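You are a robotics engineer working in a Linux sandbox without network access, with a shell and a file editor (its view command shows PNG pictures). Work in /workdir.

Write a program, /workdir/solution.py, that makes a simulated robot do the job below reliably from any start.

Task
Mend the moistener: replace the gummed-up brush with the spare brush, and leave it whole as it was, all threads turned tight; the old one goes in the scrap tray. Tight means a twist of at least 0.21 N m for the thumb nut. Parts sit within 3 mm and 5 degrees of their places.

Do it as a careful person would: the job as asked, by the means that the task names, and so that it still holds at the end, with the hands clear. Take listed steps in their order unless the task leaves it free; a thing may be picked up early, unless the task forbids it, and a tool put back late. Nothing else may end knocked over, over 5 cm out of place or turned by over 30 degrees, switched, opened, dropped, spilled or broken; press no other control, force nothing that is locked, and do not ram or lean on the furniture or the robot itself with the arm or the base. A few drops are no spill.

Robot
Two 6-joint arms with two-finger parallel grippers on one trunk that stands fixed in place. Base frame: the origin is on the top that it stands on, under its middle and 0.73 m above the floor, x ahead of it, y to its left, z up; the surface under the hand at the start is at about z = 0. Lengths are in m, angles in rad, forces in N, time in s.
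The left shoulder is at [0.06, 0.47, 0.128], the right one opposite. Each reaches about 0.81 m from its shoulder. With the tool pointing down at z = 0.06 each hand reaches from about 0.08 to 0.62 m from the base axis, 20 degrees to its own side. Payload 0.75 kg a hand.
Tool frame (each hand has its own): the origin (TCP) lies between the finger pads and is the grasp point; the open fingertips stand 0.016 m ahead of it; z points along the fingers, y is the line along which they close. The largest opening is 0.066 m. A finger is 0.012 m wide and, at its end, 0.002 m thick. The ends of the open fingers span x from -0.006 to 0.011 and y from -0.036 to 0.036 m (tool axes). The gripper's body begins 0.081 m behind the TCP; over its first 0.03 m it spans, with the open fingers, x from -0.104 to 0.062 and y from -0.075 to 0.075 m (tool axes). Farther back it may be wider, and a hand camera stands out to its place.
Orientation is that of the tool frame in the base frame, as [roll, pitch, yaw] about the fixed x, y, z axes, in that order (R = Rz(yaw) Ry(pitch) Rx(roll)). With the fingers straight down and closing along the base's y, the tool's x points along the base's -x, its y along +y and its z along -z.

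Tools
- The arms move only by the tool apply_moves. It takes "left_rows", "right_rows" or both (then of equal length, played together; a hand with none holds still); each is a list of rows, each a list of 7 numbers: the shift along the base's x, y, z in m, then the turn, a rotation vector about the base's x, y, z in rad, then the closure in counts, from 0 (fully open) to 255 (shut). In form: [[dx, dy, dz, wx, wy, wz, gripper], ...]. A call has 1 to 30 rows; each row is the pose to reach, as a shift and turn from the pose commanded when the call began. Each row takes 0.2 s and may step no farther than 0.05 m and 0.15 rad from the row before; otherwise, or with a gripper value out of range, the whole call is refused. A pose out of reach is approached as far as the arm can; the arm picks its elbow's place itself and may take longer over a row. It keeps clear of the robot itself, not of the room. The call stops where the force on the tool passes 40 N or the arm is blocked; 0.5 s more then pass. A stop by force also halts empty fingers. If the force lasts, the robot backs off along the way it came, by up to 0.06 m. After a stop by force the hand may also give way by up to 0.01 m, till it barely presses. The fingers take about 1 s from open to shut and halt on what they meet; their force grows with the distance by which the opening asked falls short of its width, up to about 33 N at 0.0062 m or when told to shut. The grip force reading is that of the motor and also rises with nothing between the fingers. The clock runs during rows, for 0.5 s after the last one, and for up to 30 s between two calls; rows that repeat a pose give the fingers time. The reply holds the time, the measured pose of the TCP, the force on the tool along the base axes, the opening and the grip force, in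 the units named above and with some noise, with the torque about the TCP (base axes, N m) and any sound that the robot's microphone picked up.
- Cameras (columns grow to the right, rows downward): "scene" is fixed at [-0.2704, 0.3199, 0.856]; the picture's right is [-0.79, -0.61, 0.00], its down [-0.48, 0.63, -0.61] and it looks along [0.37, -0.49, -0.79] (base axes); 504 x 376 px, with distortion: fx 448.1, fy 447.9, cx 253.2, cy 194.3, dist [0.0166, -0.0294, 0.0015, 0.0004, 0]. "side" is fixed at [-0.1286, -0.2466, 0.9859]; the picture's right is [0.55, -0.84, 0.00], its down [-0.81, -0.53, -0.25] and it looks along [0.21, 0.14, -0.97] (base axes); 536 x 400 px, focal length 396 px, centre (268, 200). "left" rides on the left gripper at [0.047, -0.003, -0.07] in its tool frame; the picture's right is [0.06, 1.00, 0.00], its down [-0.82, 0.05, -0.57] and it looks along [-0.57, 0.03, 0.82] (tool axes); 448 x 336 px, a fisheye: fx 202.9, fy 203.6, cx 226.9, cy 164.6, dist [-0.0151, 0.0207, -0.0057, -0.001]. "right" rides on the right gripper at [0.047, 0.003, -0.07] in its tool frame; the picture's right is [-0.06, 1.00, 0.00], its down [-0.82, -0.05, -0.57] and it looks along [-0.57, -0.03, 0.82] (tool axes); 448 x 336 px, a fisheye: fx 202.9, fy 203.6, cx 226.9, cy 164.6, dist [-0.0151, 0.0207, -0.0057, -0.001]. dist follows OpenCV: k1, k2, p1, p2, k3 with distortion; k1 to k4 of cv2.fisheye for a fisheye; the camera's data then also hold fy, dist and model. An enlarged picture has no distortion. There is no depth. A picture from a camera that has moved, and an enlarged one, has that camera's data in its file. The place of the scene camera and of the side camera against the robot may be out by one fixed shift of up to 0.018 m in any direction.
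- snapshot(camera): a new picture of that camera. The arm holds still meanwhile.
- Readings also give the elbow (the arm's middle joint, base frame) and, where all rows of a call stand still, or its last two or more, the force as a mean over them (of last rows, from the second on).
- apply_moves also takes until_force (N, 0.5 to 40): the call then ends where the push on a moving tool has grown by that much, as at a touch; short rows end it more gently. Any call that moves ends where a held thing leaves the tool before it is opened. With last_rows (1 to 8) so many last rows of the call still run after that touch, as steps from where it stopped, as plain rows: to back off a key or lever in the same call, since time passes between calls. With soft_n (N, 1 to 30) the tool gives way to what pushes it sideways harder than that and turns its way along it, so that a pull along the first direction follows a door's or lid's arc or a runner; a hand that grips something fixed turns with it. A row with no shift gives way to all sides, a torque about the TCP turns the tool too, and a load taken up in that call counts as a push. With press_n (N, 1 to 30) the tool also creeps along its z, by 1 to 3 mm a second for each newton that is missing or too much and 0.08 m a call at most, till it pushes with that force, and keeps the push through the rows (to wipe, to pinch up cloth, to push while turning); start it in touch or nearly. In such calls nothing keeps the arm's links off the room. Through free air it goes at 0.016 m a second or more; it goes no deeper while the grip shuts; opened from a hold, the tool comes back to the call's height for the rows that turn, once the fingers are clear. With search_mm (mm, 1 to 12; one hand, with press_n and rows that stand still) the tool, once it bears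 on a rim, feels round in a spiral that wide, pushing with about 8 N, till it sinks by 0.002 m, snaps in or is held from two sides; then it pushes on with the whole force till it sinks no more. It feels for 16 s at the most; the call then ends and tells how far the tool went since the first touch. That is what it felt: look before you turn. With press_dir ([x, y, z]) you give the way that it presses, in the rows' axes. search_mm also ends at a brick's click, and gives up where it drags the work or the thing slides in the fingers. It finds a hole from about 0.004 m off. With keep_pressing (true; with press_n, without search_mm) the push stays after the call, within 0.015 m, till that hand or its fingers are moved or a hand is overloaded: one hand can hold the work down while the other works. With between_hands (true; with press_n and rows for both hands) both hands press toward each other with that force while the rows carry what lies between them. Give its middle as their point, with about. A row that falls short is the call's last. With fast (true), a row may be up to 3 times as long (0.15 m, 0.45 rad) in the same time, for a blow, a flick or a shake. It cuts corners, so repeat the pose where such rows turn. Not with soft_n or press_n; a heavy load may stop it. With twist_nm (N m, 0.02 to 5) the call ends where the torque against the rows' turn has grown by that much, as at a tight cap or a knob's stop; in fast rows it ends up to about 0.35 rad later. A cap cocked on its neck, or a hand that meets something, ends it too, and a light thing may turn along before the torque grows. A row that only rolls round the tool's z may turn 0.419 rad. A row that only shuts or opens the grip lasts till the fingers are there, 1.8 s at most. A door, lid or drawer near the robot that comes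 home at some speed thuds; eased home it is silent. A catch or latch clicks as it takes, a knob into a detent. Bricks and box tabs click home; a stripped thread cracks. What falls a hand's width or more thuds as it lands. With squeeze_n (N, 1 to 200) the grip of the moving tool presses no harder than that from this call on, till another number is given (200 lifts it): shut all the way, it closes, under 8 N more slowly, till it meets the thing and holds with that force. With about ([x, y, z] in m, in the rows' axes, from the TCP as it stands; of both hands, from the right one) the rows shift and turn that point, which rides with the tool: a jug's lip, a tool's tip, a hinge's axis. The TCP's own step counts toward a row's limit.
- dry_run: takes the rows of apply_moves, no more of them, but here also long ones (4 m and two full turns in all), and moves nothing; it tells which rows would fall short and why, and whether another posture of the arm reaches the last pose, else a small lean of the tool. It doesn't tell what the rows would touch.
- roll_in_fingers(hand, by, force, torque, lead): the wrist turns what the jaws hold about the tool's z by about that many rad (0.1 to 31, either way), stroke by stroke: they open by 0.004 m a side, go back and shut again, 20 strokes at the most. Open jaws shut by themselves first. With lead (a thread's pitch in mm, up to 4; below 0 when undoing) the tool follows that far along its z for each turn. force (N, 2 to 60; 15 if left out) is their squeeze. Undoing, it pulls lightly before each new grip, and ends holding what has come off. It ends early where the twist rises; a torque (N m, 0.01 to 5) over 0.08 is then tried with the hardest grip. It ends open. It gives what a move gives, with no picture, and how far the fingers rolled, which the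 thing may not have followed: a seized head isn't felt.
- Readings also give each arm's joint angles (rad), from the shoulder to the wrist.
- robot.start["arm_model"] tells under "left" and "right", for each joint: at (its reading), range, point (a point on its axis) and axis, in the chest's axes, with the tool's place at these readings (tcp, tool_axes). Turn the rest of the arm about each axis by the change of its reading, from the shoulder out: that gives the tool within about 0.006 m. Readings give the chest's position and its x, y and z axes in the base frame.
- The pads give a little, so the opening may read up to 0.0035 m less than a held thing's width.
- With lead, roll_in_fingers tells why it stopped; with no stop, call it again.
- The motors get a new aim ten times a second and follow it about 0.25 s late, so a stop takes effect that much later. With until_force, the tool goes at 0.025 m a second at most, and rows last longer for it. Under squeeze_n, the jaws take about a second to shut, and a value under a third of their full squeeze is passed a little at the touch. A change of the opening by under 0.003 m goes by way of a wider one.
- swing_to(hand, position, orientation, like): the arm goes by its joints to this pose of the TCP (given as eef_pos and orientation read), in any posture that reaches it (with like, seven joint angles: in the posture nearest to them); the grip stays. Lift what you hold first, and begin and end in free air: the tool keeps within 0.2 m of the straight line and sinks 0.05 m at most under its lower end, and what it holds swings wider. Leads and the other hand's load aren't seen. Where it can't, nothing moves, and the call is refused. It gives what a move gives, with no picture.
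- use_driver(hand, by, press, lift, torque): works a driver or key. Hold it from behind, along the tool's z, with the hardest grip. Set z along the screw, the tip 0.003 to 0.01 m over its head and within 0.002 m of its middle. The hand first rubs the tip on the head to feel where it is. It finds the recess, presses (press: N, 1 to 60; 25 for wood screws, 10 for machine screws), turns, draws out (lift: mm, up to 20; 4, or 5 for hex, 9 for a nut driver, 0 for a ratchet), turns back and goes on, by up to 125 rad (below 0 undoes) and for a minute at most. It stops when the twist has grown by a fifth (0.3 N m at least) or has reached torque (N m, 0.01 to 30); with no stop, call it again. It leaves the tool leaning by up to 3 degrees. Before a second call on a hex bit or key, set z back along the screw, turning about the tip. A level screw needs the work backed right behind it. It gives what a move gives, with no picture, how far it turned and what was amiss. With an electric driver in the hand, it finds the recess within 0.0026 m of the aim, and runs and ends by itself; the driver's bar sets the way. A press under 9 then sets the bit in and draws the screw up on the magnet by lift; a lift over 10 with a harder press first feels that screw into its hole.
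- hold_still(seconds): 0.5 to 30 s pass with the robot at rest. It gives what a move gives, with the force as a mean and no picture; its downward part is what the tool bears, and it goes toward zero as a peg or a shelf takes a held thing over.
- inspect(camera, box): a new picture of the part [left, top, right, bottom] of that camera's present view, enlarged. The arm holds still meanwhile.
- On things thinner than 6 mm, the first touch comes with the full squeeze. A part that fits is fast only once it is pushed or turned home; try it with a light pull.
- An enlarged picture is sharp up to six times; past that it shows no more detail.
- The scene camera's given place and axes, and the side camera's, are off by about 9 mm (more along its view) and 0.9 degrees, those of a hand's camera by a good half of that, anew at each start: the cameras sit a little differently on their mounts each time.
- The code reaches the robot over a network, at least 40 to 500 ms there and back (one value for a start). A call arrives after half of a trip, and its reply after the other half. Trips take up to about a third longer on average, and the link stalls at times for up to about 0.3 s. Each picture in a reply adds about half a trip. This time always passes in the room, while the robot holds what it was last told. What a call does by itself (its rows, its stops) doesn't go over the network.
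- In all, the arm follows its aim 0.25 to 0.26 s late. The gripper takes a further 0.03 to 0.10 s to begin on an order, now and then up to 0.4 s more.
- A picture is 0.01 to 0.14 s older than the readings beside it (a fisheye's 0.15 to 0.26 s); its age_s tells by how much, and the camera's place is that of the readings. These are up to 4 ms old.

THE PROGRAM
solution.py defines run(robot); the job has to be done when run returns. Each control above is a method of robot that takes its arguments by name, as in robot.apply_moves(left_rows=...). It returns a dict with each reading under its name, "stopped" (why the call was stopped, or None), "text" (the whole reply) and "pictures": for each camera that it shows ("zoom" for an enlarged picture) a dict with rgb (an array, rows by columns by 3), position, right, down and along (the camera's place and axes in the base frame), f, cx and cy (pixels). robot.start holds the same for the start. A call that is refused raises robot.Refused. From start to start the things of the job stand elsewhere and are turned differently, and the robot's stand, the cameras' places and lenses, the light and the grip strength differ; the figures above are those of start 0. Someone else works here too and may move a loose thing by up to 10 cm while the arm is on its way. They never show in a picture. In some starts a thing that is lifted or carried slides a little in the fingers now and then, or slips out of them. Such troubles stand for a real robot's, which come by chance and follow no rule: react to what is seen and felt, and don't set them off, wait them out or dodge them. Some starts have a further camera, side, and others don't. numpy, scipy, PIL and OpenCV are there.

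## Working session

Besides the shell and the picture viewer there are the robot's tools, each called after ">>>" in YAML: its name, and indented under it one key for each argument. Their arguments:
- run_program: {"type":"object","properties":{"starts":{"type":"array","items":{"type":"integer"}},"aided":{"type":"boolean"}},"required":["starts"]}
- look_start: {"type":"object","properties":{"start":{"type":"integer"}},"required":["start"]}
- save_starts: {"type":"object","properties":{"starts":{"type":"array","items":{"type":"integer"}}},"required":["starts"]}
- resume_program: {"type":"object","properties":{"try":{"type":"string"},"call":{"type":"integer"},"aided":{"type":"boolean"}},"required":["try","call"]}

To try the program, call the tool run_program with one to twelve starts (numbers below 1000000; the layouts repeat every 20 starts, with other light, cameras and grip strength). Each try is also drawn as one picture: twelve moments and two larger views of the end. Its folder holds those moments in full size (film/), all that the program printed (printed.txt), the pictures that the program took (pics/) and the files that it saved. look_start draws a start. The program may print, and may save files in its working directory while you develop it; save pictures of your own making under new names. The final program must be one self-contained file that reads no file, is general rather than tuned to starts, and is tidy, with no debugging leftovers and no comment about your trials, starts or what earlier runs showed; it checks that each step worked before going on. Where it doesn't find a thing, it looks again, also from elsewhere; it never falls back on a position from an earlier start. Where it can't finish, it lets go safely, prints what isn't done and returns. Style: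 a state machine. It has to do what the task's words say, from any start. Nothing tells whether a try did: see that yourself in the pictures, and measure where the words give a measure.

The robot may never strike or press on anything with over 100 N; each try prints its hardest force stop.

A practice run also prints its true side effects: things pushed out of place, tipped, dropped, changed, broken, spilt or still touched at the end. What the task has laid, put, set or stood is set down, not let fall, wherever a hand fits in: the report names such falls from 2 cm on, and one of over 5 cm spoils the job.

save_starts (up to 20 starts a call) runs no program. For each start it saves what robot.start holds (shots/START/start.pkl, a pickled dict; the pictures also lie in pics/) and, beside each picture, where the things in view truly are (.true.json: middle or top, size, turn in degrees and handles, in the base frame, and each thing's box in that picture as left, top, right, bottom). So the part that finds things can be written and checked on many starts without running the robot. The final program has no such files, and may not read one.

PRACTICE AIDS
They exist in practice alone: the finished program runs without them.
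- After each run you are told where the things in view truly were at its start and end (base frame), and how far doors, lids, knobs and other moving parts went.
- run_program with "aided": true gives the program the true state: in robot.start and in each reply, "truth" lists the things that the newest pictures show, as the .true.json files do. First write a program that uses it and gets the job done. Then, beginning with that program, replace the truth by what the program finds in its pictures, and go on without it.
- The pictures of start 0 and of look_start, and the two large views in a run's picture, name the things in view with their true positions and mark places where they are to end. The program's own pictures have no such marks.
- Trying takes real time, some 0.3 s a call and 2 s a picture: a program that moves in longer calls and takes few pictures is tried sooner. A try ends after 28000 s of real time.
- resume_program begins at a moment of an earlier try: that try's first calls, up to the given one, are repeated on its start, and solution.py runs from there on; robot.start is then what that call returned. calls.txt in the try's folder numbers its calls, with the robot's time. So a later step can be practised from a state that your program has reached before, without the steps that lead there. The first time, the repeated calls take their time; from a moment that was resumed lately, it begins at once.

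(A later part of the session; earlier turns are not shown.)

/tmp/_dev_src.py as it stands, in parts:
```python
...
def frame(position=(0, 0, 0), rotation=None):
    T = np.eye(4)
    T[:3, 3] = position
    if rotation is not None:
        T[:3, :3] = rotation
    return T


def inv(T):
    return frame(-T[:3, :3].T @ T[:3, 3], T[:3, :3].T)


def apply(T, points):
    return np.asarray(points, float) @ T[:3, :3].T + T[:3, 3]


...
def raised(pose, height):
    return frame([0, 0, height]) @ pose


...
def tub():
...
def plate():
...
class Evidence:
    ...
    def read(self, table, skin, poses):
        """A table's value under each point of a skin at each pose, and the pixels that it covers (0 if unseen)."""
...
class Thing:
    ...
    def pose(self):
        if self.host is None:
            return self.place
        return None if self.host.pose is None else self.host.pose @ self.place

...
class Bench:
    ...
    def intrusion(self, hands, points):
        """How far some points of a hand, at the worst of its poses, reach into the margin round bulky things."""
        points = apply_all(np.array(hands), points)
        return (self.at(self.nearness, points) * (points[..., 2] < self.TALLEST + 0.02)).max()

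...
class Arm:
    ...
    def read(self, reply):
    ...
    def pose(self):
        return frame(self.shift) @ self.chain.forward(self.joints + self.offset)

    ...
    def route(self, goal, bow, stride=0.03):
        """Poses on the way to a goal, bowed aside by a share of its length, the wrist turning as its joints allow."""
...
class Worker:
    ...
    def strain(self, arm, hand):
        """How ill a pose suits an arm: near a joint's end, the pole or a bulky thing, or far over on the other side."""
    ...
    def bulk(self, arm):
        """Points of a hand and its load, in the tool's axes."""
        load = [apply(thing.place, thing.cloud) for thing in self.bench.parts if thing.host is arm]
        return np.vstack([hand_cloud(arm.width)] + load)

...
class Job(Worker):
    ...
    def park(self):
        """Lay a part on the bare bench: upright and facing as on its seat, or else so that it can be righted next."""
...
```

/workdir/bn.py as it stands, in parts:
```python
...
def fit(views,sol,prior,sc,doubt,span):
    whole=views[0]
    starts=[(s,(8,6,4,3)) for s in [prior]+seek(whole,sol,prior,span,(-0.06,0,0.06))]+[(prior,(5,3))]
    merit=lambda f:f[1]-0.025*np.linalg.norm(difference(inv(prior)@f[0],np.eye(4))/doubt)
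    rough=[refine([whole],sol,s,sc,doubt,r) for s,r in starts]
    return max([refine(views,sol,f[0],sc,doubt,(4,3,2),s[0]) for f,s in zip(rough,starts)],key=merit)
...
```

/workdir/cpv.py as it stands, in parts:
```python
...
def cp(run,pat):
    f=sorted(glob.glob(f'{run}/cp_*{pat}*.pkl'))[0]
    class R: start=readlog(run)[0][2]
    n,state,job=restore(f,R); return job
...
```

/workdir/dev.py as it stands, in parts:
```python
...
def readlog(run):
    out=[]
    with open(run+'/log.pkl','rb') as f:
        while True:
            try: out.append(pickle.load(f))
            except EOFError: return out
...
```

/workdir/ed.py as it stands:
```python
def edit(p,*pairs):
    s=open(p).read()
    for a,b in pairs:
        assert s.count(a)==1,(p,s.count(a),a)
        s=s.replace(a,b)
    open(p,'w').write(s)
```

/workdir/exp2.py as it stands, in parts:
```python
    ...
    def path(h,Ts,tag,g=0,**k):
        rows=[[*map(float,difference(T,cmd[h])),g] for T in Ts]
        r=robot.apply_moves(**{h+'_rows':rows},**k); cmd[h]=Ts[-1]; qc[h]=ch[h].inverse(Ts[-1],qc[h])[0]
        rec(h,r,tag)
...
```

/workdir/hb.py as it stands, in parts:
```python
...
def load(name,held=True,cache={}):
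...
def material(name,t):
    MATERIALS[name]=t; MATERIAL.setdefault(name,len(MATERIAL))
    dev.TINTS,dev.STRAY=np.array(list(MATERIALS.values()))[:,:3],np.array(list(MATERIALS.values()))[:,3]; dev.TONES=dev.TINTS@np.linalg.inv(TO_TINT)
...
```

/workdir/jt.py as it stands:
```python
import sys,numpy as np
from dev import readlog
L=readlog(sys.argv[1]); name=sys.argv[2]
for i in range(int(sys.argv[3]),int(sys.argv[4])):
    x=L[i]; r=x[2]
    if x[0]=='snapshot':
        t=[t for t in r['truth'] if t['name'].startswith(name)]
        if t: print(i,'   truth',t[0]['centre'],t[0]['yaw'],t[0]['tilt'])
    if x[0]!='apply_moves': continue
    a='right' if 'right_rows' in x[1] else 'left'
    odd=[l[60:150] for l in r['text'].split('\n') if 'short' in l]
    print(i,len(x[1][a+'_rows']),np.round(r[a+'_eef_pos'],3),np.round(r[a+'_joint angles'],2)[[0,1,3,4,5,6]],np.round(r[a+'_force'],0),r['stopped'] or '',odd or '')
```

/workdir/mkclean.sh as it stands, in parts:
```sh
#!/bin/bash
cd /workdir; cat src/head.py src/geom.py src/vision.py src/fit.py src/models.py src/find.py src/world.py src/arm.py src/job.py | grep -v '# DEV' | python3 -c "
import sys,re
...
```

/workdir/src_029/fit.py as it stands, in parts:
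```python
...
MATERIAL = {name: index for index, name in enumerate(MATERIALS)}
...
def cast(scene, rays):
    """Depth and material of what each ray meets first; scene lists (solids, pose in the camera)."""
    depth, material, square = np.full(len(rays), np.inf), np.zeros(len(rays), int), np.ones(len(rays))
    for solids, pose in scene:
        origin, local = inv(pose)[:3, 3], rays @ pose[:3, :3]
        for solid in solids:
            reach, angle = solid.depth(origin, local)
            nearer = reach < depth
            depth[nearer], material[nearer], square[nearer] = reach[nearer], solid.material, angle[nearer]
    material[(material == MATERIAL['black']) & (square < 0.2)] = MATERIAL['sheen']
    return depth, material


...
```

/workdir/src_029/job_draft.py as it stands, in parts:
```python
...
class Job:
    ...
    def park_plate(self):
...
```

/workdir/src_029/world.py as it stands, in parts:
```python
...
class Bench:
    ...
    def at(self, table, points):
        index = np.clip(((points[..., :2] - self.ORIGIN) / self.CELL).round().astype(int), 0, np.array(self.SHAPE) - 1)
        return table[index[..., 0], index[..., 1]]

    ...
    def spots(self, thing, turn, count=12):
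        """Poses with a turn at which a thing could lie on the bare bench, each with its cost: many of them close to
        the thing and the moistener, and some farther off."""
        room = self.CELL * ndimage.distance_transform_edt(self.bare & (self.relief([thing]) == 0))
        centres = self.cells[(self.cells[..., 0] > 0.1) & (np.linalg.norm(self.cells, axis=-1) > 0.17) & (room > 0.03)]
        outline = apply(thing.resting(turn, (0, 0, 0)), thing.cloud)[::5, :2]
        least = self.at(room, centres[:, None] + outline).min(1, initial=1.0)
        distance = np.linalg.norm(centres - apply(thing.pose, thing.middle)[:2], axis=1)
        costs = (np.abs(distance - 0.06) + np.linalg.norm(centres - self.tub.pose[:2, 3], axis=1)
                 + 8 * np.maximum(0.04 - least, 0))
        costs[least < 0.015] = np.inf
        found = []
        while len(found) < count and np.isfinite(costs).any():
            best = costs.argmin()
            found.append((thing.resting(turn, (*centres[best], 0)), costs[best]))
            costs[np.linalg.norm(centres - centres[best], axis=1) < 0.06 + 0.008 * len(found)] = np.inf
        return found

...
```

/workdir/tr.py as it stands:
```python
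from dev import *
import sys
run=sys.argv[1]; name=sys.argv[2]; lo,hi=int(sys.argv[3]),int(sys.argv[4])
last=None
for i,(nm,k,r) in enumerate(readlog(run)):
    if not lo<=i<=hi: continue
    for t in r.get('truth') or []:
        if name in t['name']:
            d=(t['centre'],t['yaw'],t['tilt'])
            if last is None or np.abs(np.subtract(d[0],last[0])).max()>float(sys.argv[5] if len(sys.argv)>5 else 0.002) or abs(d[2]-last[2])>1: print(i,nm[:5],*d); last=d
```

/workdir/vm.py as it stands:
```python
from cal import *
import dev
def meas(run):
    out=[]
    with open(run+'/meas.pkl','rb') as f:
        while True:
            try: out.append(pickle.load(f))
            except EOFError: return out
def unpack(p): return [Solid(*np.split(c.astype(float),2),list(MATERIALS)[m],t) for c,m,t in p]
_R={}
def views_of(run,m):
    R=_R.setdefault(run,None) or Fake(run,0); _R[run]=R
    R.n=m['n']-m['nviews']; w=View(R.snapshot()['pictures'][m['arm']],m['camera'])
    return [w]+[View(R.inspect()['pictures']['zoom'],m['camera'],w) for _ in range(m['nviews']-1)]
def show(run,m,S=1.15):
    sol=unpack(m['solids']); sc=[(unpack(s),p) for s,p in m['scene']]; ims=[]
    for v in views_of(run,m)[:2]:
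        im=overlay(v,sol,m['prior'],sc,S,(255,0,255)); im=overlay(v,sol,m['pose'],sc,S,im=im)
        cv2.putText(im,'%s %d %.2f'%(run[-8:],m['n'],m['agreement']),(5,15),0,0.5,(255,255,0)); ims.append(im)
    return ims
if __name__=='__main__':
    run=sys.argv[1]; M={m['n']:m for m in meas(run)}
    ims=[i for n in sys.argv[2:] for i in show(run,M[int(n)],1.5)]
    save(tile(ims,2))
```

```bash
cd /workdir && cp -r src src_034 && python3 - <<'E'
from ed import edit
edit('src/fit.py',("    material[(material == MATERIAL['black']) & (square < 0.2)] = MATERIAL['sheen']\n",
"    for name, grazing in (('black', 0.2), ('blue', 0.15)):\n        material[(material == MATERIAL[name]) & (square < grazing)] = MATERIAL['sheen']\n"))
E
export OMP_NUM_THREADS=1 OPENBLAS_NUM_THREADS=1; time python3 bn.py nut 0 sheen;  python3 bn.py nut 0.007 sheen7
```

```text
nut 130 tilt [ 9. 17. 33. 48. 64.] xy [0.8 1.3 1.6 2.  3.6] z [0.7 1.2 2.1 2.7 4.1] agree [0.38 0.63 0.7 ] mean [ 0.1  0.2  0.1  0.4  0.4 -0.6]
nut 130 tilt [ 4.  6. 12. 19. 46.] xy [0.8 1.2 1.7 2.  3.9] z [0.6 0.9 1.4 1.9 3.1] agree [0.36 0.62 0.69] mean [ 0.1  0.2  0.2 -1.1  0.4 -0.5]
real	3m55.838s
user	7m18.981s
sys	0m1.794s
```

```bash
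cd /workdir && python3 - <<'E'
import pickle,numpy as np
np.set_printoptions(precision=1,suppress=True,linewidth=200)
A,B,C=(pickle.load(open('/tmp/bn_%s.pkl'%n,'rb')) for n in('base','sheen','sheen7'))
for a,b,c in zip(A,B,C):
    if max(np.hypot(*x[4][3:5]) for x in(a,b,c))>28 or np.hypot(*c[4][:2])>2: print(a[0],a[1],'%.2f %.2f %.2f'%(a[3],b[3],c[3]),a[4].round(0),b[4].round(0),c[4])
E
```

```text
/028_start40 415 0.66 0.61 0.62 [-2.  1. -3. 59. 11.  2.] [-2.  1. -3. 60.  7.  2.] [-1.   0.6 -0.4 -4.9 -3.   2.1]
/028_start44 383 0.82 0.71 0.71 [ 0.  0.  0. 30. -6. -2.] [  0.   0.   1. -11.  -8.   3.] [ 0.1  0.4  0.9 -8.  -3.6  1.7]
/028_start46 423 0.69 0.70 0.65 [  2.   1.   2. -24.  -3.  -5.] [  2.   1.   2. -25.  -1.  -5.] [ 2.3  0.5  1.1 -5.3  1.1 -4.6]
/028_start62 652 0.67 0.68 0.67 [  2.  -1.  -0.  -6. -17.  -4.] [  1.  -2.  -3.  52. -30. -12.] [ 2.9 -1.3  0.6 -7.9 -1.2 -4.4]
030_start101 499 0.40 0.43 0.36 [  1.  -1.   1.  -1. -25.  -9.] [  1.  -0.   0. -12. -39.  -1.] [ 2.1 -0.4 -0.  -4.8 -4.6 -2.3]
030_start102 500 0.76 0.71 0.72 [  2.   0.   1.   5. -14.  -9.] [  2.   0.   1.   5. -14.  -8.] [  2.1   0.1   0.8   2.9 -12.9  -8.3]
030_start102 521 0.76 0.75 0.71 [  2.  -1.  -0.   7. -24. -17.] [  2.  -1.  -0.   8. -26. -19.] [  3.8  -1.   -0.3   5.2  -1.4 -10.1]
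030_start104 416 0.64 0.72 0.59 [ -0.   0.  -3.  61. -14.  -5.] [  0.   1.   1. -25. -12.   4.] [ 0.3  0.4 -0.  -9.6 -1.6  1.3]
030_start105 604 0.63 0.62 0.62 [-2.  1.  1.  3.  2.  5.] [-2.  1.  1. -1.  3.  1.] [-1.9  0.9  1.2 -0.  -1.   2.7]
034_start114 690 0.68 0.68 0.64 [ 0. -1. -1.  2. 29. -1.] [ 0. -1. -1.  3. 28. -0.] [-0.2 -0.6 -0.4  0.7  2.7 -2.7]
034_start114 761 0.69 0.69 0.56 [ 1. -1. -1. -0. 34. -3.] [ 1. -1. -1. -1. 33. -3.] [ 0.1 -0.1 -0.1  1.5  2.8 -2.1]
034_start116 402 0.57 0.63 0.64 [ -0.  -1.   1.  73. -30.  -6.] [ -0.   0.   1. -44.   1.  -2.] [ -0.6  -0.    0.6 -25.1 -10.3  -0.9]
034_start116 416 0.66 0.66 0.62 [  1.   0.   2. -42.   2.   2.] [  1.  -0.   2. -44.  18.   0.] [  0.1  -0.4   1.3 -11.3   2.5  -6.4]
034_start116 436 0.60 0.58 0.52 [ -0.  -1.  -4.  63. -22.  -5.] [ -1.  -1.  -4.  60. -22.  -7.] [ 0.6  0.  -0.3 -4.  -0.4  0.3]
034_start117 417 0.56 0.57 0.58 [  1.  -1.   1.  -9. -20.   2.] [  1.  -1.   0. -11. -26.  -1.] [ 1.1 -1.1  1.  -5.4 -1.8  1.1]
034_start119 527 0.39 0.38 0.36 [ 4. -2.  2. -3. -5. -7.] [  3.  -1.   2.   8. -15.  -9.] [ 3.8 -1.   1.5  3.9 -1.6 -5.9]
034_start119 562 0.71 0.64 0.78 [ 0. -1. -2. 44. -8. -5.] [  0.  -1.  -2.  50. -11.  -8.] [ 0.9 -0.2  0.1 -3.  -0.1 -1.9]
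034_start122 492 0.68 0.68 0.66 [ -1.   0.   2. -33. -12. -10.] [ 1. -0. -1. 14. -1.  4.] [ 0.1  0.3  0.4 -6.8 -3.2 -5.4]
034_start122 505 0.50 0.65 0.64 [  1.  -0.  -1.  32.  -5. -12.] [  2.   0.   0.  -1. -13.  -9.] [ 2.   0.1  1.  -0.3  0.3 -5.3]
034_start122 525 0.72 0.71 0.64 [ -0.  -1.  -2.  20. -33. -12.] [  1.  -1.  -3.  54. -29.  -4.] [ 1.6 -0.6 -0.2 -0.4 -1.3 -4. ]
034_start124 430 0.70 0.70 0.52 [ -1.  -0.   2.  51. -12. -15.] [ -1.  -0.   1.  52. -14. -15.] [-0.6  1.4  0.9 14.5  0.9 -6.8]
034_start124 441 0.73 0.75 0.68 [  0.   1.   0. -39.  14.   0.] [ -0.   1.   1. -36.  16.  -2.] [ -0.1   1.    0.6 -18.1   8.   -3.7]
034_start124 474 0.74 0.74 0.66 [ -0.   1.   1. -29.  12.  -1.] [ -0.   1.   1. -25.  11.  -2.] [-0.6  1.1  0.4 -8.6  5.1 -3.8]
034_start124 633 0.70 0.67 0.62 [ -1.   1.   0.  49. -32.  -7.] [ -0.   0.   2. -42.  16.  -3.] [ -0.7   1.3  -1.7  37.   27.3 -13.3]
034_start124 645 0.74 0.74 0.63 [ -0.   1.   1. -44.  18.  -2.] [ -0.   1.   2. -47.  14.  -2.] [ -0.4   0.7   1.4 -21.2   6.7  -6.1]
034_start124 666 0.72 0.71 0.63 [-0. -0. -2. 42.  2. -6.] [-0. -0. -2. 38.  5. -6.] [ 0.1  0.2 -1.  12.2  1.7 -2.6]
```

```bash
cd /workdir && cat > bn2.py <<'E'
from vm import *
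np.set_printoptions(precision=0,suppress=True,linewidth=200)
A,B=(pickle.load(open('/tmp/bn_%s.pkl'%n,'rb')) for n in('base','sheen'))
rows=[]
for a,b in zip(A,B):
    run='runs/'+a[0].strip('/'); m=[m for m in meas(run) if m['n']==a[1]][0]
    cam=inv(m['prior'])[:3,3]
    rows.append((round(np.degrees(np.arctan2(-cam[1],-cam[0]))/15)*15,run[-7:],np.hypot(*a[4][3:5]),np.hypot(*b[4][3:5]),np.hypot(*b[4][:2])))
import collections
D=collections.defaultdict(list)
for r in rows: D[r[0]].append(r)
for k in sorted(D): print(k,len(D[k]),sorted({r[1][-3:] for r in D[k]}),'\n    ',np.array([r[2] for r in D[k]]),'\n    ',np.array([r[3] for r in D[k]]))
E
python3 bn2.py
```

```text
-180 10 ['t46', 't55'] 
     [10. 24.  3.  7. 10.  6.  7.  6. 19.  2.] 
     [ 9. 25.  3.  9.  9.  6.  9.  9.  6.  2.]
-165 7 ['115', 't55'] 
     [3. 7. 8. 2. 5. 9. 4.] 
     [3. 6. 4. 4. 6. 2. 4.]
-120 1 ['121'] 
     [6.] 
     [6.]
-45 2 ['114', 't57'] 
     [ 4. 14.] 
     [ 4. 12.]
45 23 ['104', '124', 't44', 't65'] 
     [30. 16.  4. 18.  5. 16. 14.  2. 12. 18. 20. 63. 17. 25.  9. 52. 42. 13. 31. 16. 58. 47. 42.] 
     [13. 13.  4. 19.  7. 17. 11.  4. 15. 24. 20. 27. 17. 26. 11. 54. 40. 11. 28. 14. 45. 49. 39.]
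60 41 ['101', '102', '105', '107', '113', '116', '117', '119', '121', '122', 't40', 't57', 't61', 't62'] 
     [60. 10.  4.  2.  7.  3. 10. 10. 10.  9. 18. 25.  9.  4.  4. 15. 25.  4.  4.  1.  8.  3.  3.  3.  4.  4. 79. 42. 67.  3. 22.  7.  6. 11. 45.  6. 12. 16. 35. 33. 39.] 
     [60. 10.  5.  3.  9.  4. 24. 18. 24. 20. 60. 40.  1.  3.  5. 15. 27.  4.  3.  1.  5.  1.  3.  2.  5.  5. 44. 48. 64. 18. 29. 12. 17.  7. 51.  6.  9. 15. 14. 13. 61.]
75 14 ['112', '120', 't40', 't43', 't52'] 
     [ 4.  4. 10. 18. 10.  4.  4.  7. 10. 11. 15.  6.  9.  6.] 
     [ 4.  5. 11. 17. 11.  3.  3.  6.  4.  7. 15.  7. 10. 10.]
90 6 ['103', 't68'] 
     [ 6.  3.  2. 13.  5.  3.] 
     [ 2.  8.  1. 13.  4.  3.]
135 2 ['121'] 
     [8. 1.] 
     [8. 1.]
150 6 ['114', '121'] 
     [34. 12.  9.  8.  3.  6.] 
     [33. 12.  9.  8.  3.  6.]
165 12 ['114', '121'] 
     [ 7.  9. 10. 29. 10. 17. 13.  6.  5.  2.  8.  6.] 
     [ 6. 19. 10. 29. 10. 16. 13.  6.  5.  2.  8.  6.]
180 6 ['118', 't58'] 
     [ 6. 11. 21.  3.  5.  6.] 
     [ 7. 11. 22.  1.  4.  6.]
```

```bash
cd /workdir && python3 jt.py runs/034_start115 keeper 360 374; python3 tr.py runs/034_start115 keeper 360 380;  python3 jt.py runs/034_start115 keeper 325 332; echo; python3 jt.py runs/034_start112 thumb 636 644; cat runs/034_start112/printed.txt; grep -E "==|chose|INJECT|candidate|truth" runs/034_start112/trace.txt | cut -c1-150 | tail -32
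```

```text
360 1 [0.192 0.3   0.071] [ 0.97 -0.31  2.45 -0.07  1.02  2.51] [-0. -1.  6.]  
361 1 [0.192 0.301 0.068] [ 0.97 -0.3   2.45 -0.08  1.02  2.52] [-2.  1.  1.]  
362 1 [0.193 0.301 0.076] [ 0.97 -0.32  2.44 -0.08  1.04  2.51] [-0. -1. -9.]  
363 1 [0.192 0.301 0.081] [ 0.97 -0.33  2.43 -0.08  1.06  2.52] [-0. -0. -9.]  
364 2 [0.193 0.302 0.094] [ 0.97 -0.35  2.4  -0.08  1.12  2.52] [ 1.  1. -9.]  
365 10 [0.194 0.301 0.166] [ 0.96 -0.44  2.21 -0.07  1.4   2.5 ] [-0. -1. -8.]  
366    truth [0.239, 0.292, 0.155] 1.0 0
368 2 [0.195 0.301 0.187] [ 0.96 -0.45  2.15 -0.07  1.47  2.5 ] [ 0. -1. -8.]  
369 14 [0.321 0.404 0.184] [ 0.29 -0.25  1.99 -0.06  1.45  0.94] [-10.   1.  -4.]  
370 11 [0.423 0.483 0.087] [-0.01  0.13  1.89 -0.05  1.15 -0.06] [ 1. -1.  3.]  
371 3 [0.422 0.483 0.05 ] [-0.01  0.19  1.95 -0.05  1.03 -0.07] [ 2. -2.  3.]  
372    truth [0.417, 0.429, 0.039] -90.0 1
360 apply [0.238, 0.293, 0.058] 1.0 0
362 apply [0.238, 0.293, 0.065] 1.0 0
363 apply [0.238, 0.293, 0.07] 1.0 0
364 apply [0.238, 0.293, 0.083] 1.0 0
365 apply [0.239, 0.292, 0.155] 1.0 0
368 apply [0.239, 0.291, 0.176] 1.0 0
369 apply [0.349, 0.356, 0.173] -50.0 2
370 apply [0.418, 0.428, 0.077] -90.0 1
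371 apply [0.417, 0.428, 0.04] -90.0 1
374 apply [0.417, 0.43, 0.035] -90.0 1
375 apply [0.417, 0.429, 0.031] -89.0 1
376 apply [0.418, 0.428, 0.027] -89.0 1
377 apply [0.418, 0.428, 0.024] -90.0 1
378 apply [0.416, 0.428, 0.02] -90.0 1
379 apply [0.418, 0.428, 0.018] -90.0 0
325 2 [0.493 0.401 0.054] [ 0.19  0.4   1.61 -0.08  1.15  1.71] [-1.  1. -8.]  
326    truth [0.439, 0.397, 0.043] 180.0 0
328 15 [0.283 0.382 0.129] [ 0.43 -0.33  2.25 -0.06  1.23  0.06] [ 9. -3. -1.]  
329 10 [0.226 0.287 0.184] [ 0.89 -0.33  2.06 -0.06  1.46 -0.82] [-5.  6. -4.]  
330 1 [0.226 0.285 0.185] [ 0.89 -0.32  2.05 -0.07  1.46 -0.83] [-3.  6. -3.]  
331 1 [0.226 0.285 0.185] [ 0.89 -0.32  2.05 -0.07  1.46 -0.83] [-3.  4. -3.]  

636 1 [ 0.407 -0.151  0.053] [ 0.8   0.38  1.67 -0.18  0.91  2.53] [3. 2. 6.]  
637 1 [ 0.404 -0.152  0.046] [ 0.8   0.39  1.67 -0.18  0.91  2.53] [2. 2. 5.]  
638 1 [ 0.405 -0.152  0.04 ] [ 0.8   0.4   1.68 -0.18  0.9   2.53] [1. 2. 5.]  
639 1 [ 0.406 -0.154  0.036] [ 0.8   0.41  1.68 -0.18  0.89  2.53] [-4. -2.  3.]  
640 1 [ 0.408 -0.152  0.032] [ 0.8   0.42  1.68 -0.17  0.88  2.53] [-5. -4.  3.]  
641 1 [ 0.408 -0.151  0.028] [ 0.8   0.43  1.68 -0.17  0.87  2.53] [-3. -1.  4.]  
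642 1 [ 0.409 -0.152  0.027] [ 0.8   0.43  1.68 -0.18  0.86  2.53] [-2. -2.  5.]  
643 1 [ 0.411 -0.15   0.033] [ 0.8   0.42  1.67 -0.18  0.87  2.53] [-1. -2. -8.]  
The keeper plate slipped from the fingers.
INJECT ('nut', 'seat', 0.9) at call 607 [ 0.239 -0.029  0.124]
The thumb nut slipped from the fingers.
Setback in park: the thumb nut is not where it was.
Setback in park: the thumb nut is not where it was.
The moistener is mended.
calls 896 real 2653 {('park', 'thumb nut'): 5, ('park', 'keeper plate'): 3, ('seat', 'keeper plate'): 3, ('seat', 'thumb nut'): 2, ('search', 'thumb nut'): 4}
397 chose keeper plate left 2 0.442 [0.239 0.054 0.038] 0.00086 0
468 == park_plate real 1453 cpu 176
468 chose keeper plate left 4 0.936 [0.44 0.33 0.  ] 0.786 0
509 == seat_plate real 1554 cpu 188
509 chose keeper plate left 4 0.173 [0.239 0.054 0.038] 0.00086 0
574 == seat_nut real 1704 cpu 209
574 chose thumb nut right 0 0.00981 [ 0.239 -0.022  0.05 ] 1.31 0
607 INJECT ('nut', 'seat', 0.9)
610 == search_nut real 1779 cpu 219
613 candidate thumb nut 0.858 [ 0.412 -0.156  0.011] 3.02 1.61
619      truth [0.413, -0.157, 0.014] -4 90
619 == park_nut real 1831 cpu 238
619 chose thumb nut right 5 3.74 [ 0.292 -0.11   0.014] 0.00086 1.57
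663 == search_nut real 1987 cpu 292
666 candidate thumb nut 0.793 [ 0.282 -0.109 -0.008] -1.54 1.47
670      truth [0.282, -0.114, 0.014] 91 90
670 == park_nut real 2021 cpu 308
670 chose thumb nut right 3 1.72 [ 0.22 -0.11  0.  ] 0.00086 0
683 == search_nut real 2116 cpu 360
688 candidate thumb nut 0.632 [ 0.187 -0.12  -0.009] -1.27 1.59
693      truth [0.202, -0.12, 0.013] -25 65
693 == park_nut real 2163 cpu 377
693 chose thumb nut right 3 1.22 [ 0.19 -0.1   0.  ] 0.00086 0
701 == search_nut real 2231 cpu 420
705 candidate thumb nut 0.595 [ 0.199 -0.118 -0.009] -0.0772 0.0568
709      truth [0.202, -0.12, 0.013] -25 65
709 == park_nut real 2268 cpu 437
709 chose thumb nut right 1 1.19 [ 0.26 -0.11  0.  ] 0.00086 0
753 == seat_nut real 2384 cpu 482
753 chose thumb nut right 0 0.00974 [ 0.239 -0.022  0.05 ] 1.31 0
822 == tighten_nut real 2497 cpu 505
893 == finish real 2647 cpu 514
```

```bash
cd /workdir && cat runs/034_start121/printed.txt; grep -v "feel" runs/034_start121/trace.txt | sed -n '/INJECT/,$p' | cut -c1-130 | grep -v "twist\|stroke" | head -150
```

```text
Setback in seat: the thumb nut is not where it was.
INJECT ('nut', 'seat', 0.3) at call 543 [ 0.189 -0.045  0.092]
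The thumb nut slipped from the fingers.
Setback in park: the fingers missed the thumb nut.
Setback in park: the fingers missed the thumb nut.
Setback in park: the fingers missed the thumb nut.
Setback in seat: the fingers missed the thumb nut.
Setback in seat: the thumb nut is not where it was.
The moistener is mended.
calls 1418 real 4044 {('park', 'thumb nut'): 9, ('park', 'keeper plate'): 2, ('seat', 'keeper plate'): 2, ('seat', 'thumb nut'): 6, ('search', 'thumb nut'): 11}
543 INJECT ('nut', 'seat', 0.3)
546 == search_nut real 1659 cpu 197
549 candidate thumb nut 0.617 [0.203 0.004 0.001] 2.88 3.12
553 saw moistener 0.788 [ 2.  -2.4 -1.1] [-47.9 -17.   -5.8]
555 confirm thumb nut 0.702 [0.197 0.006 0.012] 3.07 3.12 [(np.float64(1.06), np.float64(3.12)), (np.float64(1.06), np.float64(3.1
555      truth [0.198, 0.002, 0.013] 15 180
555 == park_nut real 1719 cpu 214
555 chose thumb nut left 7 5.79 [0.419 0.159 0.014] 0.787 1.57
562 saw thumb nut 0.713 [ 9.1 -1.1  1.1] [ 20.1 -14.1  29.4]
566 saw thumb nut 0.705 [-0.82   0.051  0.338] [ -6.2  -0.8 -25.5]
569 saw thumb nut 0.684 [-0.349 -0.583  0.449] [ -3.2 -15.7 -57.1]
582 took thumb nut 0.0269 [ 1.   0.2 -1.4] [-1.2  2.1  0.5]
588 saw thumb nut 0.783 [-1.3  0.2  0.4] [  0.5 -24.1  -0.7]
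594 saw thumb nut 0.779 [-0.258  0.154  0.639] [-0.1 -6.8 -0.1]
601 set down 0.499
605 saw thumb nut 0.702 [ 0.1 -2.   0.1] [-20.6 -22.9  -3. ]
605 == search_nut real 1902 cpu 269
609 candidate thumb nut 0.839 [0.411 0.15  0.001] -0.767 1.55
613 confirm thumb nut 0.794 [0.411 0.148 0.011] -0.813 1.49 [(np.float64(0.89), np.float64(1.48)), (np.float64(1.14), np.float64(1
613      truth [0.412, 0.145, 0.014] 136 90
613 == park_nut real 1963 cpu 289
613 chose thumb nut left 4 1.82 [0.42 0.2  0.  ] 0.787 0
618 saw thumb nut 0.795 [1.4 7.1 2.9] [ 53.2 -37.    6.7]
623 saw thumb nut 0.761 [ 0.  -1.2  1. ] [ 12.9 -17.8   2.7]
626 saw thumb nut 0.686 [-0.077 -0.792  0.29 ] [-0.981  0.504  0.342]
639 == search_nut real 2063 cpu 342
644 candidate thumb nut 0.837 [0.411 0.15  0.005] -0.787 1.56
648 confirm thumb nut 0.827 [0.41  0.151 0.013] 1.91 1.54 [(np.float64(0.92), np.float64(1.57)), (np.float64(1.23), np.float64(1.5
648      truth [0.412, 0.145, 0.014] 136 90
648 == park_nut real 2108 cpu 360
648 chose thumb nut right 4 2.94 [ 0.38 -0.19  0.  ] -1.57 0
655 saw thumb nut 0.837 [4.  0.5 1.5] [ 22.  -30.1  -1.5]
660 saw thumb nut 0.775 [ 0.2 -0.4  1.2] [10.9 -5.2 -9.5]
663 saw thumb nut 0.512 [-1.6 -0.2  0.3] [  4.8  -5.4 115.9]
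683 == search_nut real 2229 cpu 417
690 candidate thumb nut 0.843 [0.411 0.15  0.005] -0.779 1.57
694 confirm thumb nut 0.776 [0.411 0.148 0.009] -0.795 1.48 [(np.float64(1.16), np.float64(1.48)), (np.float64(1.12), np.float64(1
694      truth [0.412, 0.145, 0.014] 136 90
694 == park_nut real 2273 cpu 437
694 chose thumb nut left 4 2.81 [0.42 0.2  0.  ] 0.787 0
699 saw thumb nut 0.784 [1.2 6.8 4.7] [ 58.6 -49.5  21.8]
704 saw thumb nut 0.712 [ 0.131 -0.424  0.882] [  9.7 -11.8  -9.5]
707 saw thumb nut 0.681 [-0.2 -1.2  0.4] [ -0.8 -10.4   1.1]
719 == search_nut real 2365 cpu 485
724 candidate thumb nut 0.843 [0.411 0.15  0.004] -0.774 1.56
728 confirm thumb nut 0.844 [0.41  0.151 0.013] -0.273 1.53 [(np.float64(1.09), np.float64(1.59)), (np.float64(1.22), np.float64(1
728      truth [0.412, 0.145, 0.014] 136 90
728 == park_nut real 2400 cpu 503
728 chose thumb nut left 5 3.21 [0.42  0.198 0.014] -1.57 1.57
732 saw thumb nut 0.757 [-0.449  0.293 -0.618] [1.5 2.2 3.9]
735 saw thumb nut 0.767 [ 1.1 -0.5  1.5] [ 2.9 -2.8  0.7]
750 took thumb nut 0.0267 [ 0.582 -0.942 -0.666] [-2.6  1.6  0.8]
755 saw thumb nut 0.854 [0.333 0.294 0.171] [ -0.1 -18.6  -0.2]
759 saw thumb nut 0.861 [ 0.081 -0.039 -0.074] [ 0.1 -2.6  0.4]
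766 set down -0.498
770 saw thumb nut 0.765 [-2.7 -0.9 -1.2] [28.1 -4.6  1. ]
770 == search_nut real 2520 cpu 560
774 candidate thumb nut 0.839 [0.42  0.21  0.004] -2.99 1.55
778 confirm thumb nut 0.793 [0.42  0.209 0.016] -0.0678 1.55 [(np.float64(0.95), np.float64(1.59)), (np.float64(1.23), np.float64(
778      truth [0.422, 0.205, 0.014] 0 90
778 == park_nut real 2556 cpu 580
778 chose thumb nut left 3 1.88 [0.41 0.15 0.  ] 0.787 0
783 saw thumb nut 0.755 [ 2.1 -7.2  2.1] [-23.7  -5.7  -2.6]
787 saw thumb nut 0.74 [ 0.3  1.1 -0.1] [-15.9 -11.3 -19.7]
790 saw thumb nut 0.682 [-0.3  1.4 -0.2] [-7.   7.8 29.1]
801 took thumb nut 0.0266 [ 0.169  0.066 -0.186] [-0.6 -3.3  1.5]
807 saw thumb nut 0.675 [ 0.692  0.329 -0.104] [ -1.  -90.7  -0.2]
812 saw thumb nut 0.634 [ 0.196 -0.053 -0.038] [-0.5 10.6 -1.4]
820 set down 1.79
824 saw thumb nut 0.707 [-2.  -2.7 -1.8] [ -1.9  -0.8 -40.5]
824 == seat_nut real 2686 cpu 639
824 chose thumb nut left 3 1.16 [ 0.29  -0.121  0.05 ] 1.57 0
830 saw moistener 0.793 [ 0.217 -0.072  0.801] [ 8.9  9.4 -2.6]
837 saw thumb nut 0.721 [ 1.3  2.5 -4.3] [ 10.8  -5.4 -46.1]
840 saw thumb nut 0.737 [-0.7    0.346  0.959] [ 7.  -2.7 19.3]
848 == search_nut real 2766 cpu 671
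852 candidate thumb nut 0.906 [0.407 0.146 0.003] -0.0364 0.0329
859 confirm thumb nut 0.721 [0.408 0.149 0.008] 1.87 0.017 [(np.float64(0.8), np.float64(0.05)), (np.float64(1.02), np.float64(0.0
859      truth [0.412, 0.143, 0.013] 148 0
859 == seat_nut real 2816 cpu 694
859 chose thumb nut left 3 2.59 [ 0.29  -0.121  0.05 ] 1.57 0
863 saw moistener 0.709 [ 0.437 -0.557 -0.203] [ 0.  -1.6 -1.1]
868 saw thumb nut 0.696 [ 0.5 -1.5  0.1] [ -0.6   1.5 -17.8]
872 saw thumb nut 0.667 [0.194 0.222 0.956] [  0.    1.8 -33.9]
875 saw thumb nut 0.444 [-0.02  -0.132 -0.402] [ -8.3   6.1 -30.1]
875 == search_nut real 2889 cpu 728
880 candidate thumb nut 0.938 [0.406 0.147 0.003] -0.0426 0.0461
884 confirm thumb nut 0.733 [0.407 0.147 0.009] 2.69 0.0345 [(np.float64(1.09), np.float64(0.03)), (np.float64(1.09), np.float64(0
884      truth [0.412, 0.143, 0.013] 148 0
884 == seat_nut real 2929 cpu 749
884 chose thumb nut left 2 4.72 [ 0.29  -0.121  0.05 ] 1.83 0
891 saw moistener 0.762 [-0.63  -0.245 -0.348] [ 1.3  3.5 -3.4]
897 saw thumb nut 0.756 [ 2.5  0.8 -0.2] [  6.7 -14.7 -61.5]
900 saw thumb nut 0.744 [-0.046  0.182  0.625] [ -0.2  -0.3 -11.1]
910 took thumb nut 0.0264 [-0.077 -0.783  0.856] [ 2.  -1.3 -0.9]
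916 saw thumb nut 0.669 [0.564 0.038 0.028] [ -0.5 -22.3  -0.8]
922 saw moistener 0.746 [ 0.025  0.286 -0.474] [ 2.   9.  -0.7]
924 saw thumb nut 0.643 [-0.349  0.159  0.17 ] [ -0.3 -20.1   0.6]
935 saw moistener 0.708 [ 0.459 -0.169 -0.238] [-1.1  4.3  2.8]
937 saw thumb nut 0.671 [ 0.221 -0.114 -0.232] [-0.2 -6.5 -0. ]
948 saw thumb nut 0.704 [-0.088  0.094  0.008] [ 0.046 -0.314 -0.022]
948 inserted [  0.8  -2.9   9.7 -21.2  -6.3  -1.2]
955 saw moistener 0.742 [-0.264 -0.055 -0.636] [ 0.595 -0.528 -0.656]
957 saw thumb nut 0.677 [-0.078  0.07   0.113] [ -0.6 -15.9  -0.3]
967 saw moistener 0.729 [-0.338 -0.132  0.165] [ 1.3 -0.7 -3.4]
969 saw thumb nut 0.651 [ 0.06  -0.069 -0.049] [ 0.  -6.7 -0.1]
983 saw thumb nut 0.695 [-0.017 -0.005 -0.023] [-0.036  0.67   0.122]
983 inserted [ -0.1  -1.3  10.1 -12.4  -2.8  -2.2]
990 saw moistener 0.776 [ 0.111 -0.629  0.965] [ 1.3 -4.1 -0.1]
992 saw thumb nut 0.62 [ 0.082 -0.042 -0.001] [ 0.  -9.5 -0.3]
1003 saw moistener 0.756 [-0.121  0.743 -0.518] [-0.115  0.298 -0.287]
1005 saw thumb nut 0.644 [-0.041  0.009  0.022] [-0.  -6.1 -0.1]
1017 saw thumb nut 0.694 [ 0.21   0.07  -0.228] [ 0.2 -6.   0.2]
1017 inserted [  0.   -3.    9.8 -17.   -0.6   5.5]
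1023 saw moistener 0.797 [ 0.1 -0.3 -1.1] [0.3 2.5 0.7]
1025 saw thumb nut 0.651 [ 0.028  0.026 -0.086] [ 0.1 -5.1  0.1]
1036 saw moistener 0.736 [-0.6 -0.   1.3] [ 0.6 -9.5 -0. ]
1038 saw thumb nut 0.656 [-0.011 -0.012  0.083] [ 0.  -4.   0.1]
1053 saw thumb nut 0.725 [ 0.02  -0.013 -0.02 ] [-0.1 -4.4  0.2]
1053 inserted [ 0.7  0.2  7.8  4.8  3.3 -0.2]
1063 saw moistener 0.777 [-0.02   0.249 -0.328] [ 1.3  3.6 -0.3]
1065 saw thumb nut 0.641 [-0.023  0.021  0.004] [ 0.  -3.5  0. ]
1079 saw moistener 0.732 [-0.133  0.138  0.801] [-3.3  8.3  2.3]
1081 saw thumb nut 0.678 [ 0.103 -0.034 -0.056] [-0.5 52.8 -0.2]
1092 saw thumb nut 0.71 [ 0.059 -0.001 -0.057] [  0.  -28.2   0.1]
1092 inserted [-0.6 -0.9  7.   7.8 -0.4  2.3]
1100 saw moistener 0.79 [ 0.975 -0.131 -0.515] [-1.7 -3.1  0.4]
1102 saw thumb nut 0.659 [-0.087  0.024  0.021] [ 0.1 -6.3  0. ]
1111 saw moistener 0.766 [-0.5 -0.2  1. ] [ 4.3 -2.8 -1.7]
1113 saw thumb nut 0.655 [-0.019 -0.013  0.079] [ 0.  -5.7  0.1]
1127 saw thumb nut 0.621 [-0.116 -0.07   0.575] [-0.1 -6.1  0.4]
1127 inserted [  0.8  -2.9   6.1 -10.6  -4.9  -0.4]
1131 saw moistener 0.781 [-0.3 -0.4 -1.8] [-0.445 -0.894 -0.194]
1133 saw thumb nut 0.229 [ 1.4 -1.3 -0.4] [12.3  0.9 -0.4]
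1133 == search_nut real 3363 cpu 840
1141 candidate thumb nut 0.717 [0.627 0.014 0.011] 2.86 1.59
1141 candidate thumb nut -0.0179 [0.606 0.008 0.014] 0.188 0.0725
1141 candidate thumb nut -0.018 [0.624 0.005 0.013] -2.17 1.61
1141 candidate thumb nut -0.018 [0.623 0.011 0.013] -2.82 1.63
1145 candidate thumb nut -0.018 [ 0.263 -0.093  0.017] -0.162 0.0993
1145 candidate thumb nut -0.018 [ 0.277 -0.097  0.018] -3.11 1.64
1145 candidate thumb nut -0.018 [ 0.274 -0.096  0.017] -1.59 1.59
1145 candidate thumb nut -0.018 [ 0.272 -0.094  0.017] 1.21 1.55
1147 candidate thumb nut -0.018 [ 0.778 -0.126 -0.144] -0.401 1.57
1147 candidate thumb nut -0.018 [ 0.282 -0.112  0.037] -3.11 3.11
1147 candidate thumb nut -0.018 [ 0.283 -0.112  0.022] -2.45 1.62
1147 candidate thumb nut -0.018 [ 0.281 -0.111  0.018] -0.2 0.0141
1148 candidate thumb nut -0.018 [ 0.655  0.048 -0.164] 0.558 1.56
1148 candidate thumb nut -0.018 [ 0.708  0.072 -0.263] -0.389 1.63
1148 candidate thumb nut -0.018 [ 0.722  0.073 -0.277] -0.988 1.63
```

```bash
cd /workdir && cat > t20.py <<'E'
from cpv import *
run='runs/034_start115'; job=cp(run,'0341'); L=readlog(run); b=job.bench
arm=job.arms[0]; arm.read(L[367-2][2]); plate=b.plate
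plate.host,plate.place=arm,inv(plate.holds[0].pose)
goal=raised(frame([0.42,0.43,0]),0.022)@plate.holds[0].pose
print(arm.pose[:3,3],goal[:3,3])
for bow in (0,0.2,-0.2,0.4,-0.4,0.6):
  for power in (1,0.4,2.5):
    r=arm.route(goal,bow); n=len(r)-1
    r2=[frame(p[:3,3],r[int(round(n*(k/n)**power))][:3,:3]) for k,p in enumerate(r)]
    print(bow,power,'%.3f %.2f'%(b.intrusion(r2,job.bulk(arm)),job.strain(arm,r2[n//2])),[round(float(b.intrusion([p],job.bulk(arm))),2) for p in r2[::2]])
E
python3 t20.py
```

```text
[0.1891 0.2972 0.1652] [0.423 0.483 0.053]
0 1 0.090 0.14 [0.06, 0.07, 0.08, 0.09, 0.09, 0.09, 0.09, 0.08, 0.07, 0.06, 0.04, 0.02, 0.0]
0 0.4 0.090 0.10 [0.06, 0.07, 0.08, 0.09, 0.09, 0.09, 0.08, 0.08, 0.07, 0.05, 0.04, 0.02, 0.0]
0 2.5 0.070 0.12 [0.06, 0.07, 0.06, 0.06, 0.05, 0.04, 0.04, 0.04, 0.04, 0.04, 0.03, 0.02, 0.0]
0.2 1 0.078 0.11 [0.06, 0.07, 0.06, 0.06, 0.05, 0.05, 0.04, 0.03, 0.03, 0.02, 0.02, 0.01, 0.0]
0.2 0.4 0.070 0.07 [0.06, 0.06, 0.06, 0.06, 0.06, 0.04, 0.04, 0.03, 0.03, 0.02, 0.01, 0.01, 0.0]
0.2 2.5 0.080 0.09 [0.06, 0.08, 0.07, 0.05, 0.04, 0.03, 0.02, 0.0, 0.0, 0.01, 0.01, 0.01, 0.0]
-0.2 1 0.095 0.26 [0.06, 0.08, 0.09, 0.09, 0.09, 0.09, 0.09, 0.09, 0.09, 0.08, 0.06, 0.03, 0.0]
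-0.2 0.4 0.095 0.23 [0.06, 0.08, 0.09, 0.09, 0.09, 0.09, 0.09, 0.09, 0.09, 0.09, 0.06, 0.03, 0.0]
-0.2 2.5 0.090 0.27 [0.06, 0.08, 0.09, 0.09, 0.09, 0.09, 0.08, 0.07, 0.06, 0.06, 0.06, 0.04, 0.0]
0.4 1 0.090 0.31 [0.06, 0.08, 0.08, 0.08, 0.09, 0.08, 0.07, 0.03, 0.0, 0.0, 0.0, 0.0, 0.0]
0.4 0.4 0.100 0.21 [0.06, 0.05, 0.07, 0.09, 0.09, 0.07, 0.04, 0.02, 0.0, 0.0, 0.0, 0.0, 0.0]
0.4 2.5 0.090 0.31 [0.06, 0.09, 0.09, 0.08, 0.08, 0.07, 0.06, 0.04, 0.02, 0.0, 0.0, 0.0, 0.0]
-0.4 1 0.095 0.30 [0.06, 0.09, 0.09, 0.09, 0.09, 0.09, 0.09, 0.09, 0.09, 0.08, 0.08, 0.05, 0.0]
-0.4 0.4 0.100 0.29 [0.06, 0.09, 0.09, 0.1, 0.1, 0.1, 0.1, 0.09, 0.09, 0.09, 0.08, 0.04, 0.0]
-0.4 2.5 0.095 0.31 [0.06, 0.09, 0.09, 0.09, 0.09, 0.09, 0.09, 0.09, 0.07, 0.07, 0.06, 0.05, 0.0]
0.6 1 0.110 0.51 [0.06, 0.09, 0.09, 0.11, 0.11, 0.08, 0.05, 0.04, 0.01, 0.0, 0.0, 0.0, 0.0]
0.6 0.4 0.110 0.51 [0.06, 0.06, 0.09, 0.11, 0.09, 0.08, 0.06, 0.04, 0.01, 0.0, 0.0, 0.0, 0.0]
0.6 2.5 0.110 0.61 [0.06, 0.1, 0.11, 0.1, 0.11, 0.1, 0.08, 0.05, 0.03, 0.0, 0.0, 0.0, 0.0]
```

```bash
cd /workdir && python3 - <<'E'
from ed import edit
edit('src/world.py',
("""        distance = np.linalg.norm(centres - apply(thing.pose, thing.middle)[:2], axis=1)
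        costs = (np.abs(distance - 0.06) + np.linalg.norm(centres - self.tub.pose[:2, 3], axis=1)
                 + 8 * np.maximum(0.04 - least, 0))
""","""        way = centres - apply(thing.pose, thing.middle)[:2]
        narrows = self.at(self.nearness, (centres - way / 2)[:, None] + outline).max(1, initial=0.0)
        costs = (np.abs(np.linalg.norm(way, axis=1) - 0.06) + np.linalg.norm(centres - self.tub.pose[:2, 3], axis=1)
                 + 8 * np.maximum(0.04 - least, 0) + NARROWS * narrows)
"""))
E
cat > t21.py <<'E'
from cpv import *
import dev, multiprocessing as mp
class Stop(BaseException): pass
def one(f):
    run=os.path.dirname(f); out=[]
    for w in (0,8):
        dev.NARROWS=w; dev.trace=lambda *a:out.append(' '.join(fmt(x) for x in a[2:]))
        job=cp(run,os.path.basename(f)[3:7])
        def take(*a): raise Stop()
        job.take=take
        try: job.park()
        except Stop: pass
        except Exception as e: out.append(repr(e))
    return run[-12:],os.path.basename(f)[3:7],out
fs=sorted(glob.glob('runs/034_*/cp_*park_plate.pkl')+glob.glob('runs/028_*/cp_*park_plate.pkl')+glob.glob('runs/030_*/cp_*park_plate.pkl'))
with mp.Pool(2) as P:
    for r in P.imap(one,fs): print(r[0],r[1],r[2][0],'' if r[2][0]==r[2][1] else '  ->  '+r[2][1],flush=True)
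E
export OMP_NUM_THREADS=1 OPENBLAS_NUM_THREADS=1; time python3 t21.py
```

```text
/028_start40 0136 right 0 0.712 [ 0.25 -0.35  0.  ] 0.0169 0 
/028_start43 0139 left 0 0.65 [0.39 0.24 0.  ] 0.0169 0   ->  left 0 0.864 [0.38 0.23 0.  ] 0.0169 0
/028_start44 0125 right 0 0.461 [ 0.16 -0.09  0.  ] -0.00793 0 
/028_start46 0144 left 4 1.01 [0.4  0.34 0.  ] 0.788 0   ->  left 4 1.37 [0.36 0.42 0.  ] -0.783 0
/028_start52 0298 left 0 0.597 [0.39 0.32 0.  ] 0.000782 0 
/028_start55 0133 left 4 1.26 [0.44 0.41 0.  ] -1.57 0   ->  left 4 1.53 [0.24 0.61 0.  ] 0.00499 0
/028_start57 0137 left 0 0.466 [0.12 0.14 0.  ] 0.014 0 
/028_start58 0135 left 4 1.27 [0.43 0.42 0.  ] -1.58 0   ->  left 4 1.39 [0.26 0.6  0.  ] -0.00468 0
/028_start61 0272 left 0 0.584 [ 0.14 -0.1   0.  ] -0.0567 0 
/028_start61 0522 right 0 2.1 [ 0.14 -0.1   0.  ] -0.0567 0 
/028_start62 0132 left 0 0.579 [0.4 0.3 0. ] -0.00909 0 
/028_start65 0130 left 0 0.743 [0.39 0.38 0.  ] 0.015 0 
/028_start68 0131 left 4 0.66 [0.13 0.13 0.  ] 0.0169 0 
030_start101 0134 right 0 0.603 [ 0.14 -0.22  0.  ] 0.00343 0 
030_start102 0136 left 0 0.58 [0.4 0.3 0. ] 0.00288 0 
030_start103 0142 left 0 0.692 [0.39 0.24 0.  ] 0.00631 0   ->  left 0 0.986 [0.38 0.23 0.  ] 0.00631 0
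030_start104 0137 right 0 0.5 [ 0.34 -0.35  0.  ] -0.000623 0 
030_start105 0131 left 0 0.734 [0.4  0.37 0.  ] -0.00292 0 
030_start107 0135 left 4 0.523 [0.12 0.13 0.  ] 0.008 0 
034_start112 0133 left 0 0.611 [0.4  0.32 0.  ] 0.00086 0 
034_start112 0356 left 1 0.711 [0.4  0.32 0.  ] 0.00086 0   ->  left 1 0.752 [0.47 0.34 0.  ] 0.00086 0
034_start112 0468 left 4 0.936 [0.44 0.33 0.  ] 0.786 0   ->  left 1 0.994 [0.4  0.32 0.  ] 0.00086 0
034_start113 0237 right 0 0.727 [ 0.46 -0.34  0.  ] 0.0102 0   ->  right 0 0.736 [ 0.44 -0.36  0.  ] 0.0102 0
034_start114 0138 left 4 0.668 [0.12 0.16 0.  ] -0.00397 0 
034_start115 0136 left 4 1.25 [0.44 0.4  0.  ] -1.57 0   ->  left 4 1.95 [0.28 0.44 0.  ] -1.57 0
034_start115 0341 left 0 1.13 [0.42 0.43 0.  ] -0.00314 0   ->  left 6 1.43 [0.45 0.46 0.  ] -1.57 0
034_start116 0133 left 0 0.473 [0.13 0.14 0.  ] 0.00619 0 
034_start117 0134 left 0 0.5 [0.12 0.16 0.  ] -0.0205 0 
034_start118 0138 left 4 1.28 [0.44 0.42 0.  ] -1.58 0   ->  left 4 1.51 [0.25 0.59 0.  ] -0.00664 0
034_start119 0134 left 0 0.469 [0.13 0.15 0.  ] -0.00381 0 
034_start120 0153 right 0 0.537 [ 0.25 -0.3   0.  ] -0.0343 0 
034_start121 0137 left 0 0.619 [0.12 0.15 0.  ] 0.00137 0 
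034_start121 0375 right 0 0.678 [ 0.16 -0.2   0.  ] 0.00137 0 
034_start122 0131 left 0 0.581 [0.4 0.3 0. ] -0.0113 0 
034_start124 0133 right 0 0.464 [ 0.16 -0.09  0.  ] 0.00757 0 
real	2m19.697s
user	4m16.571s
sys	0m4.210s
```

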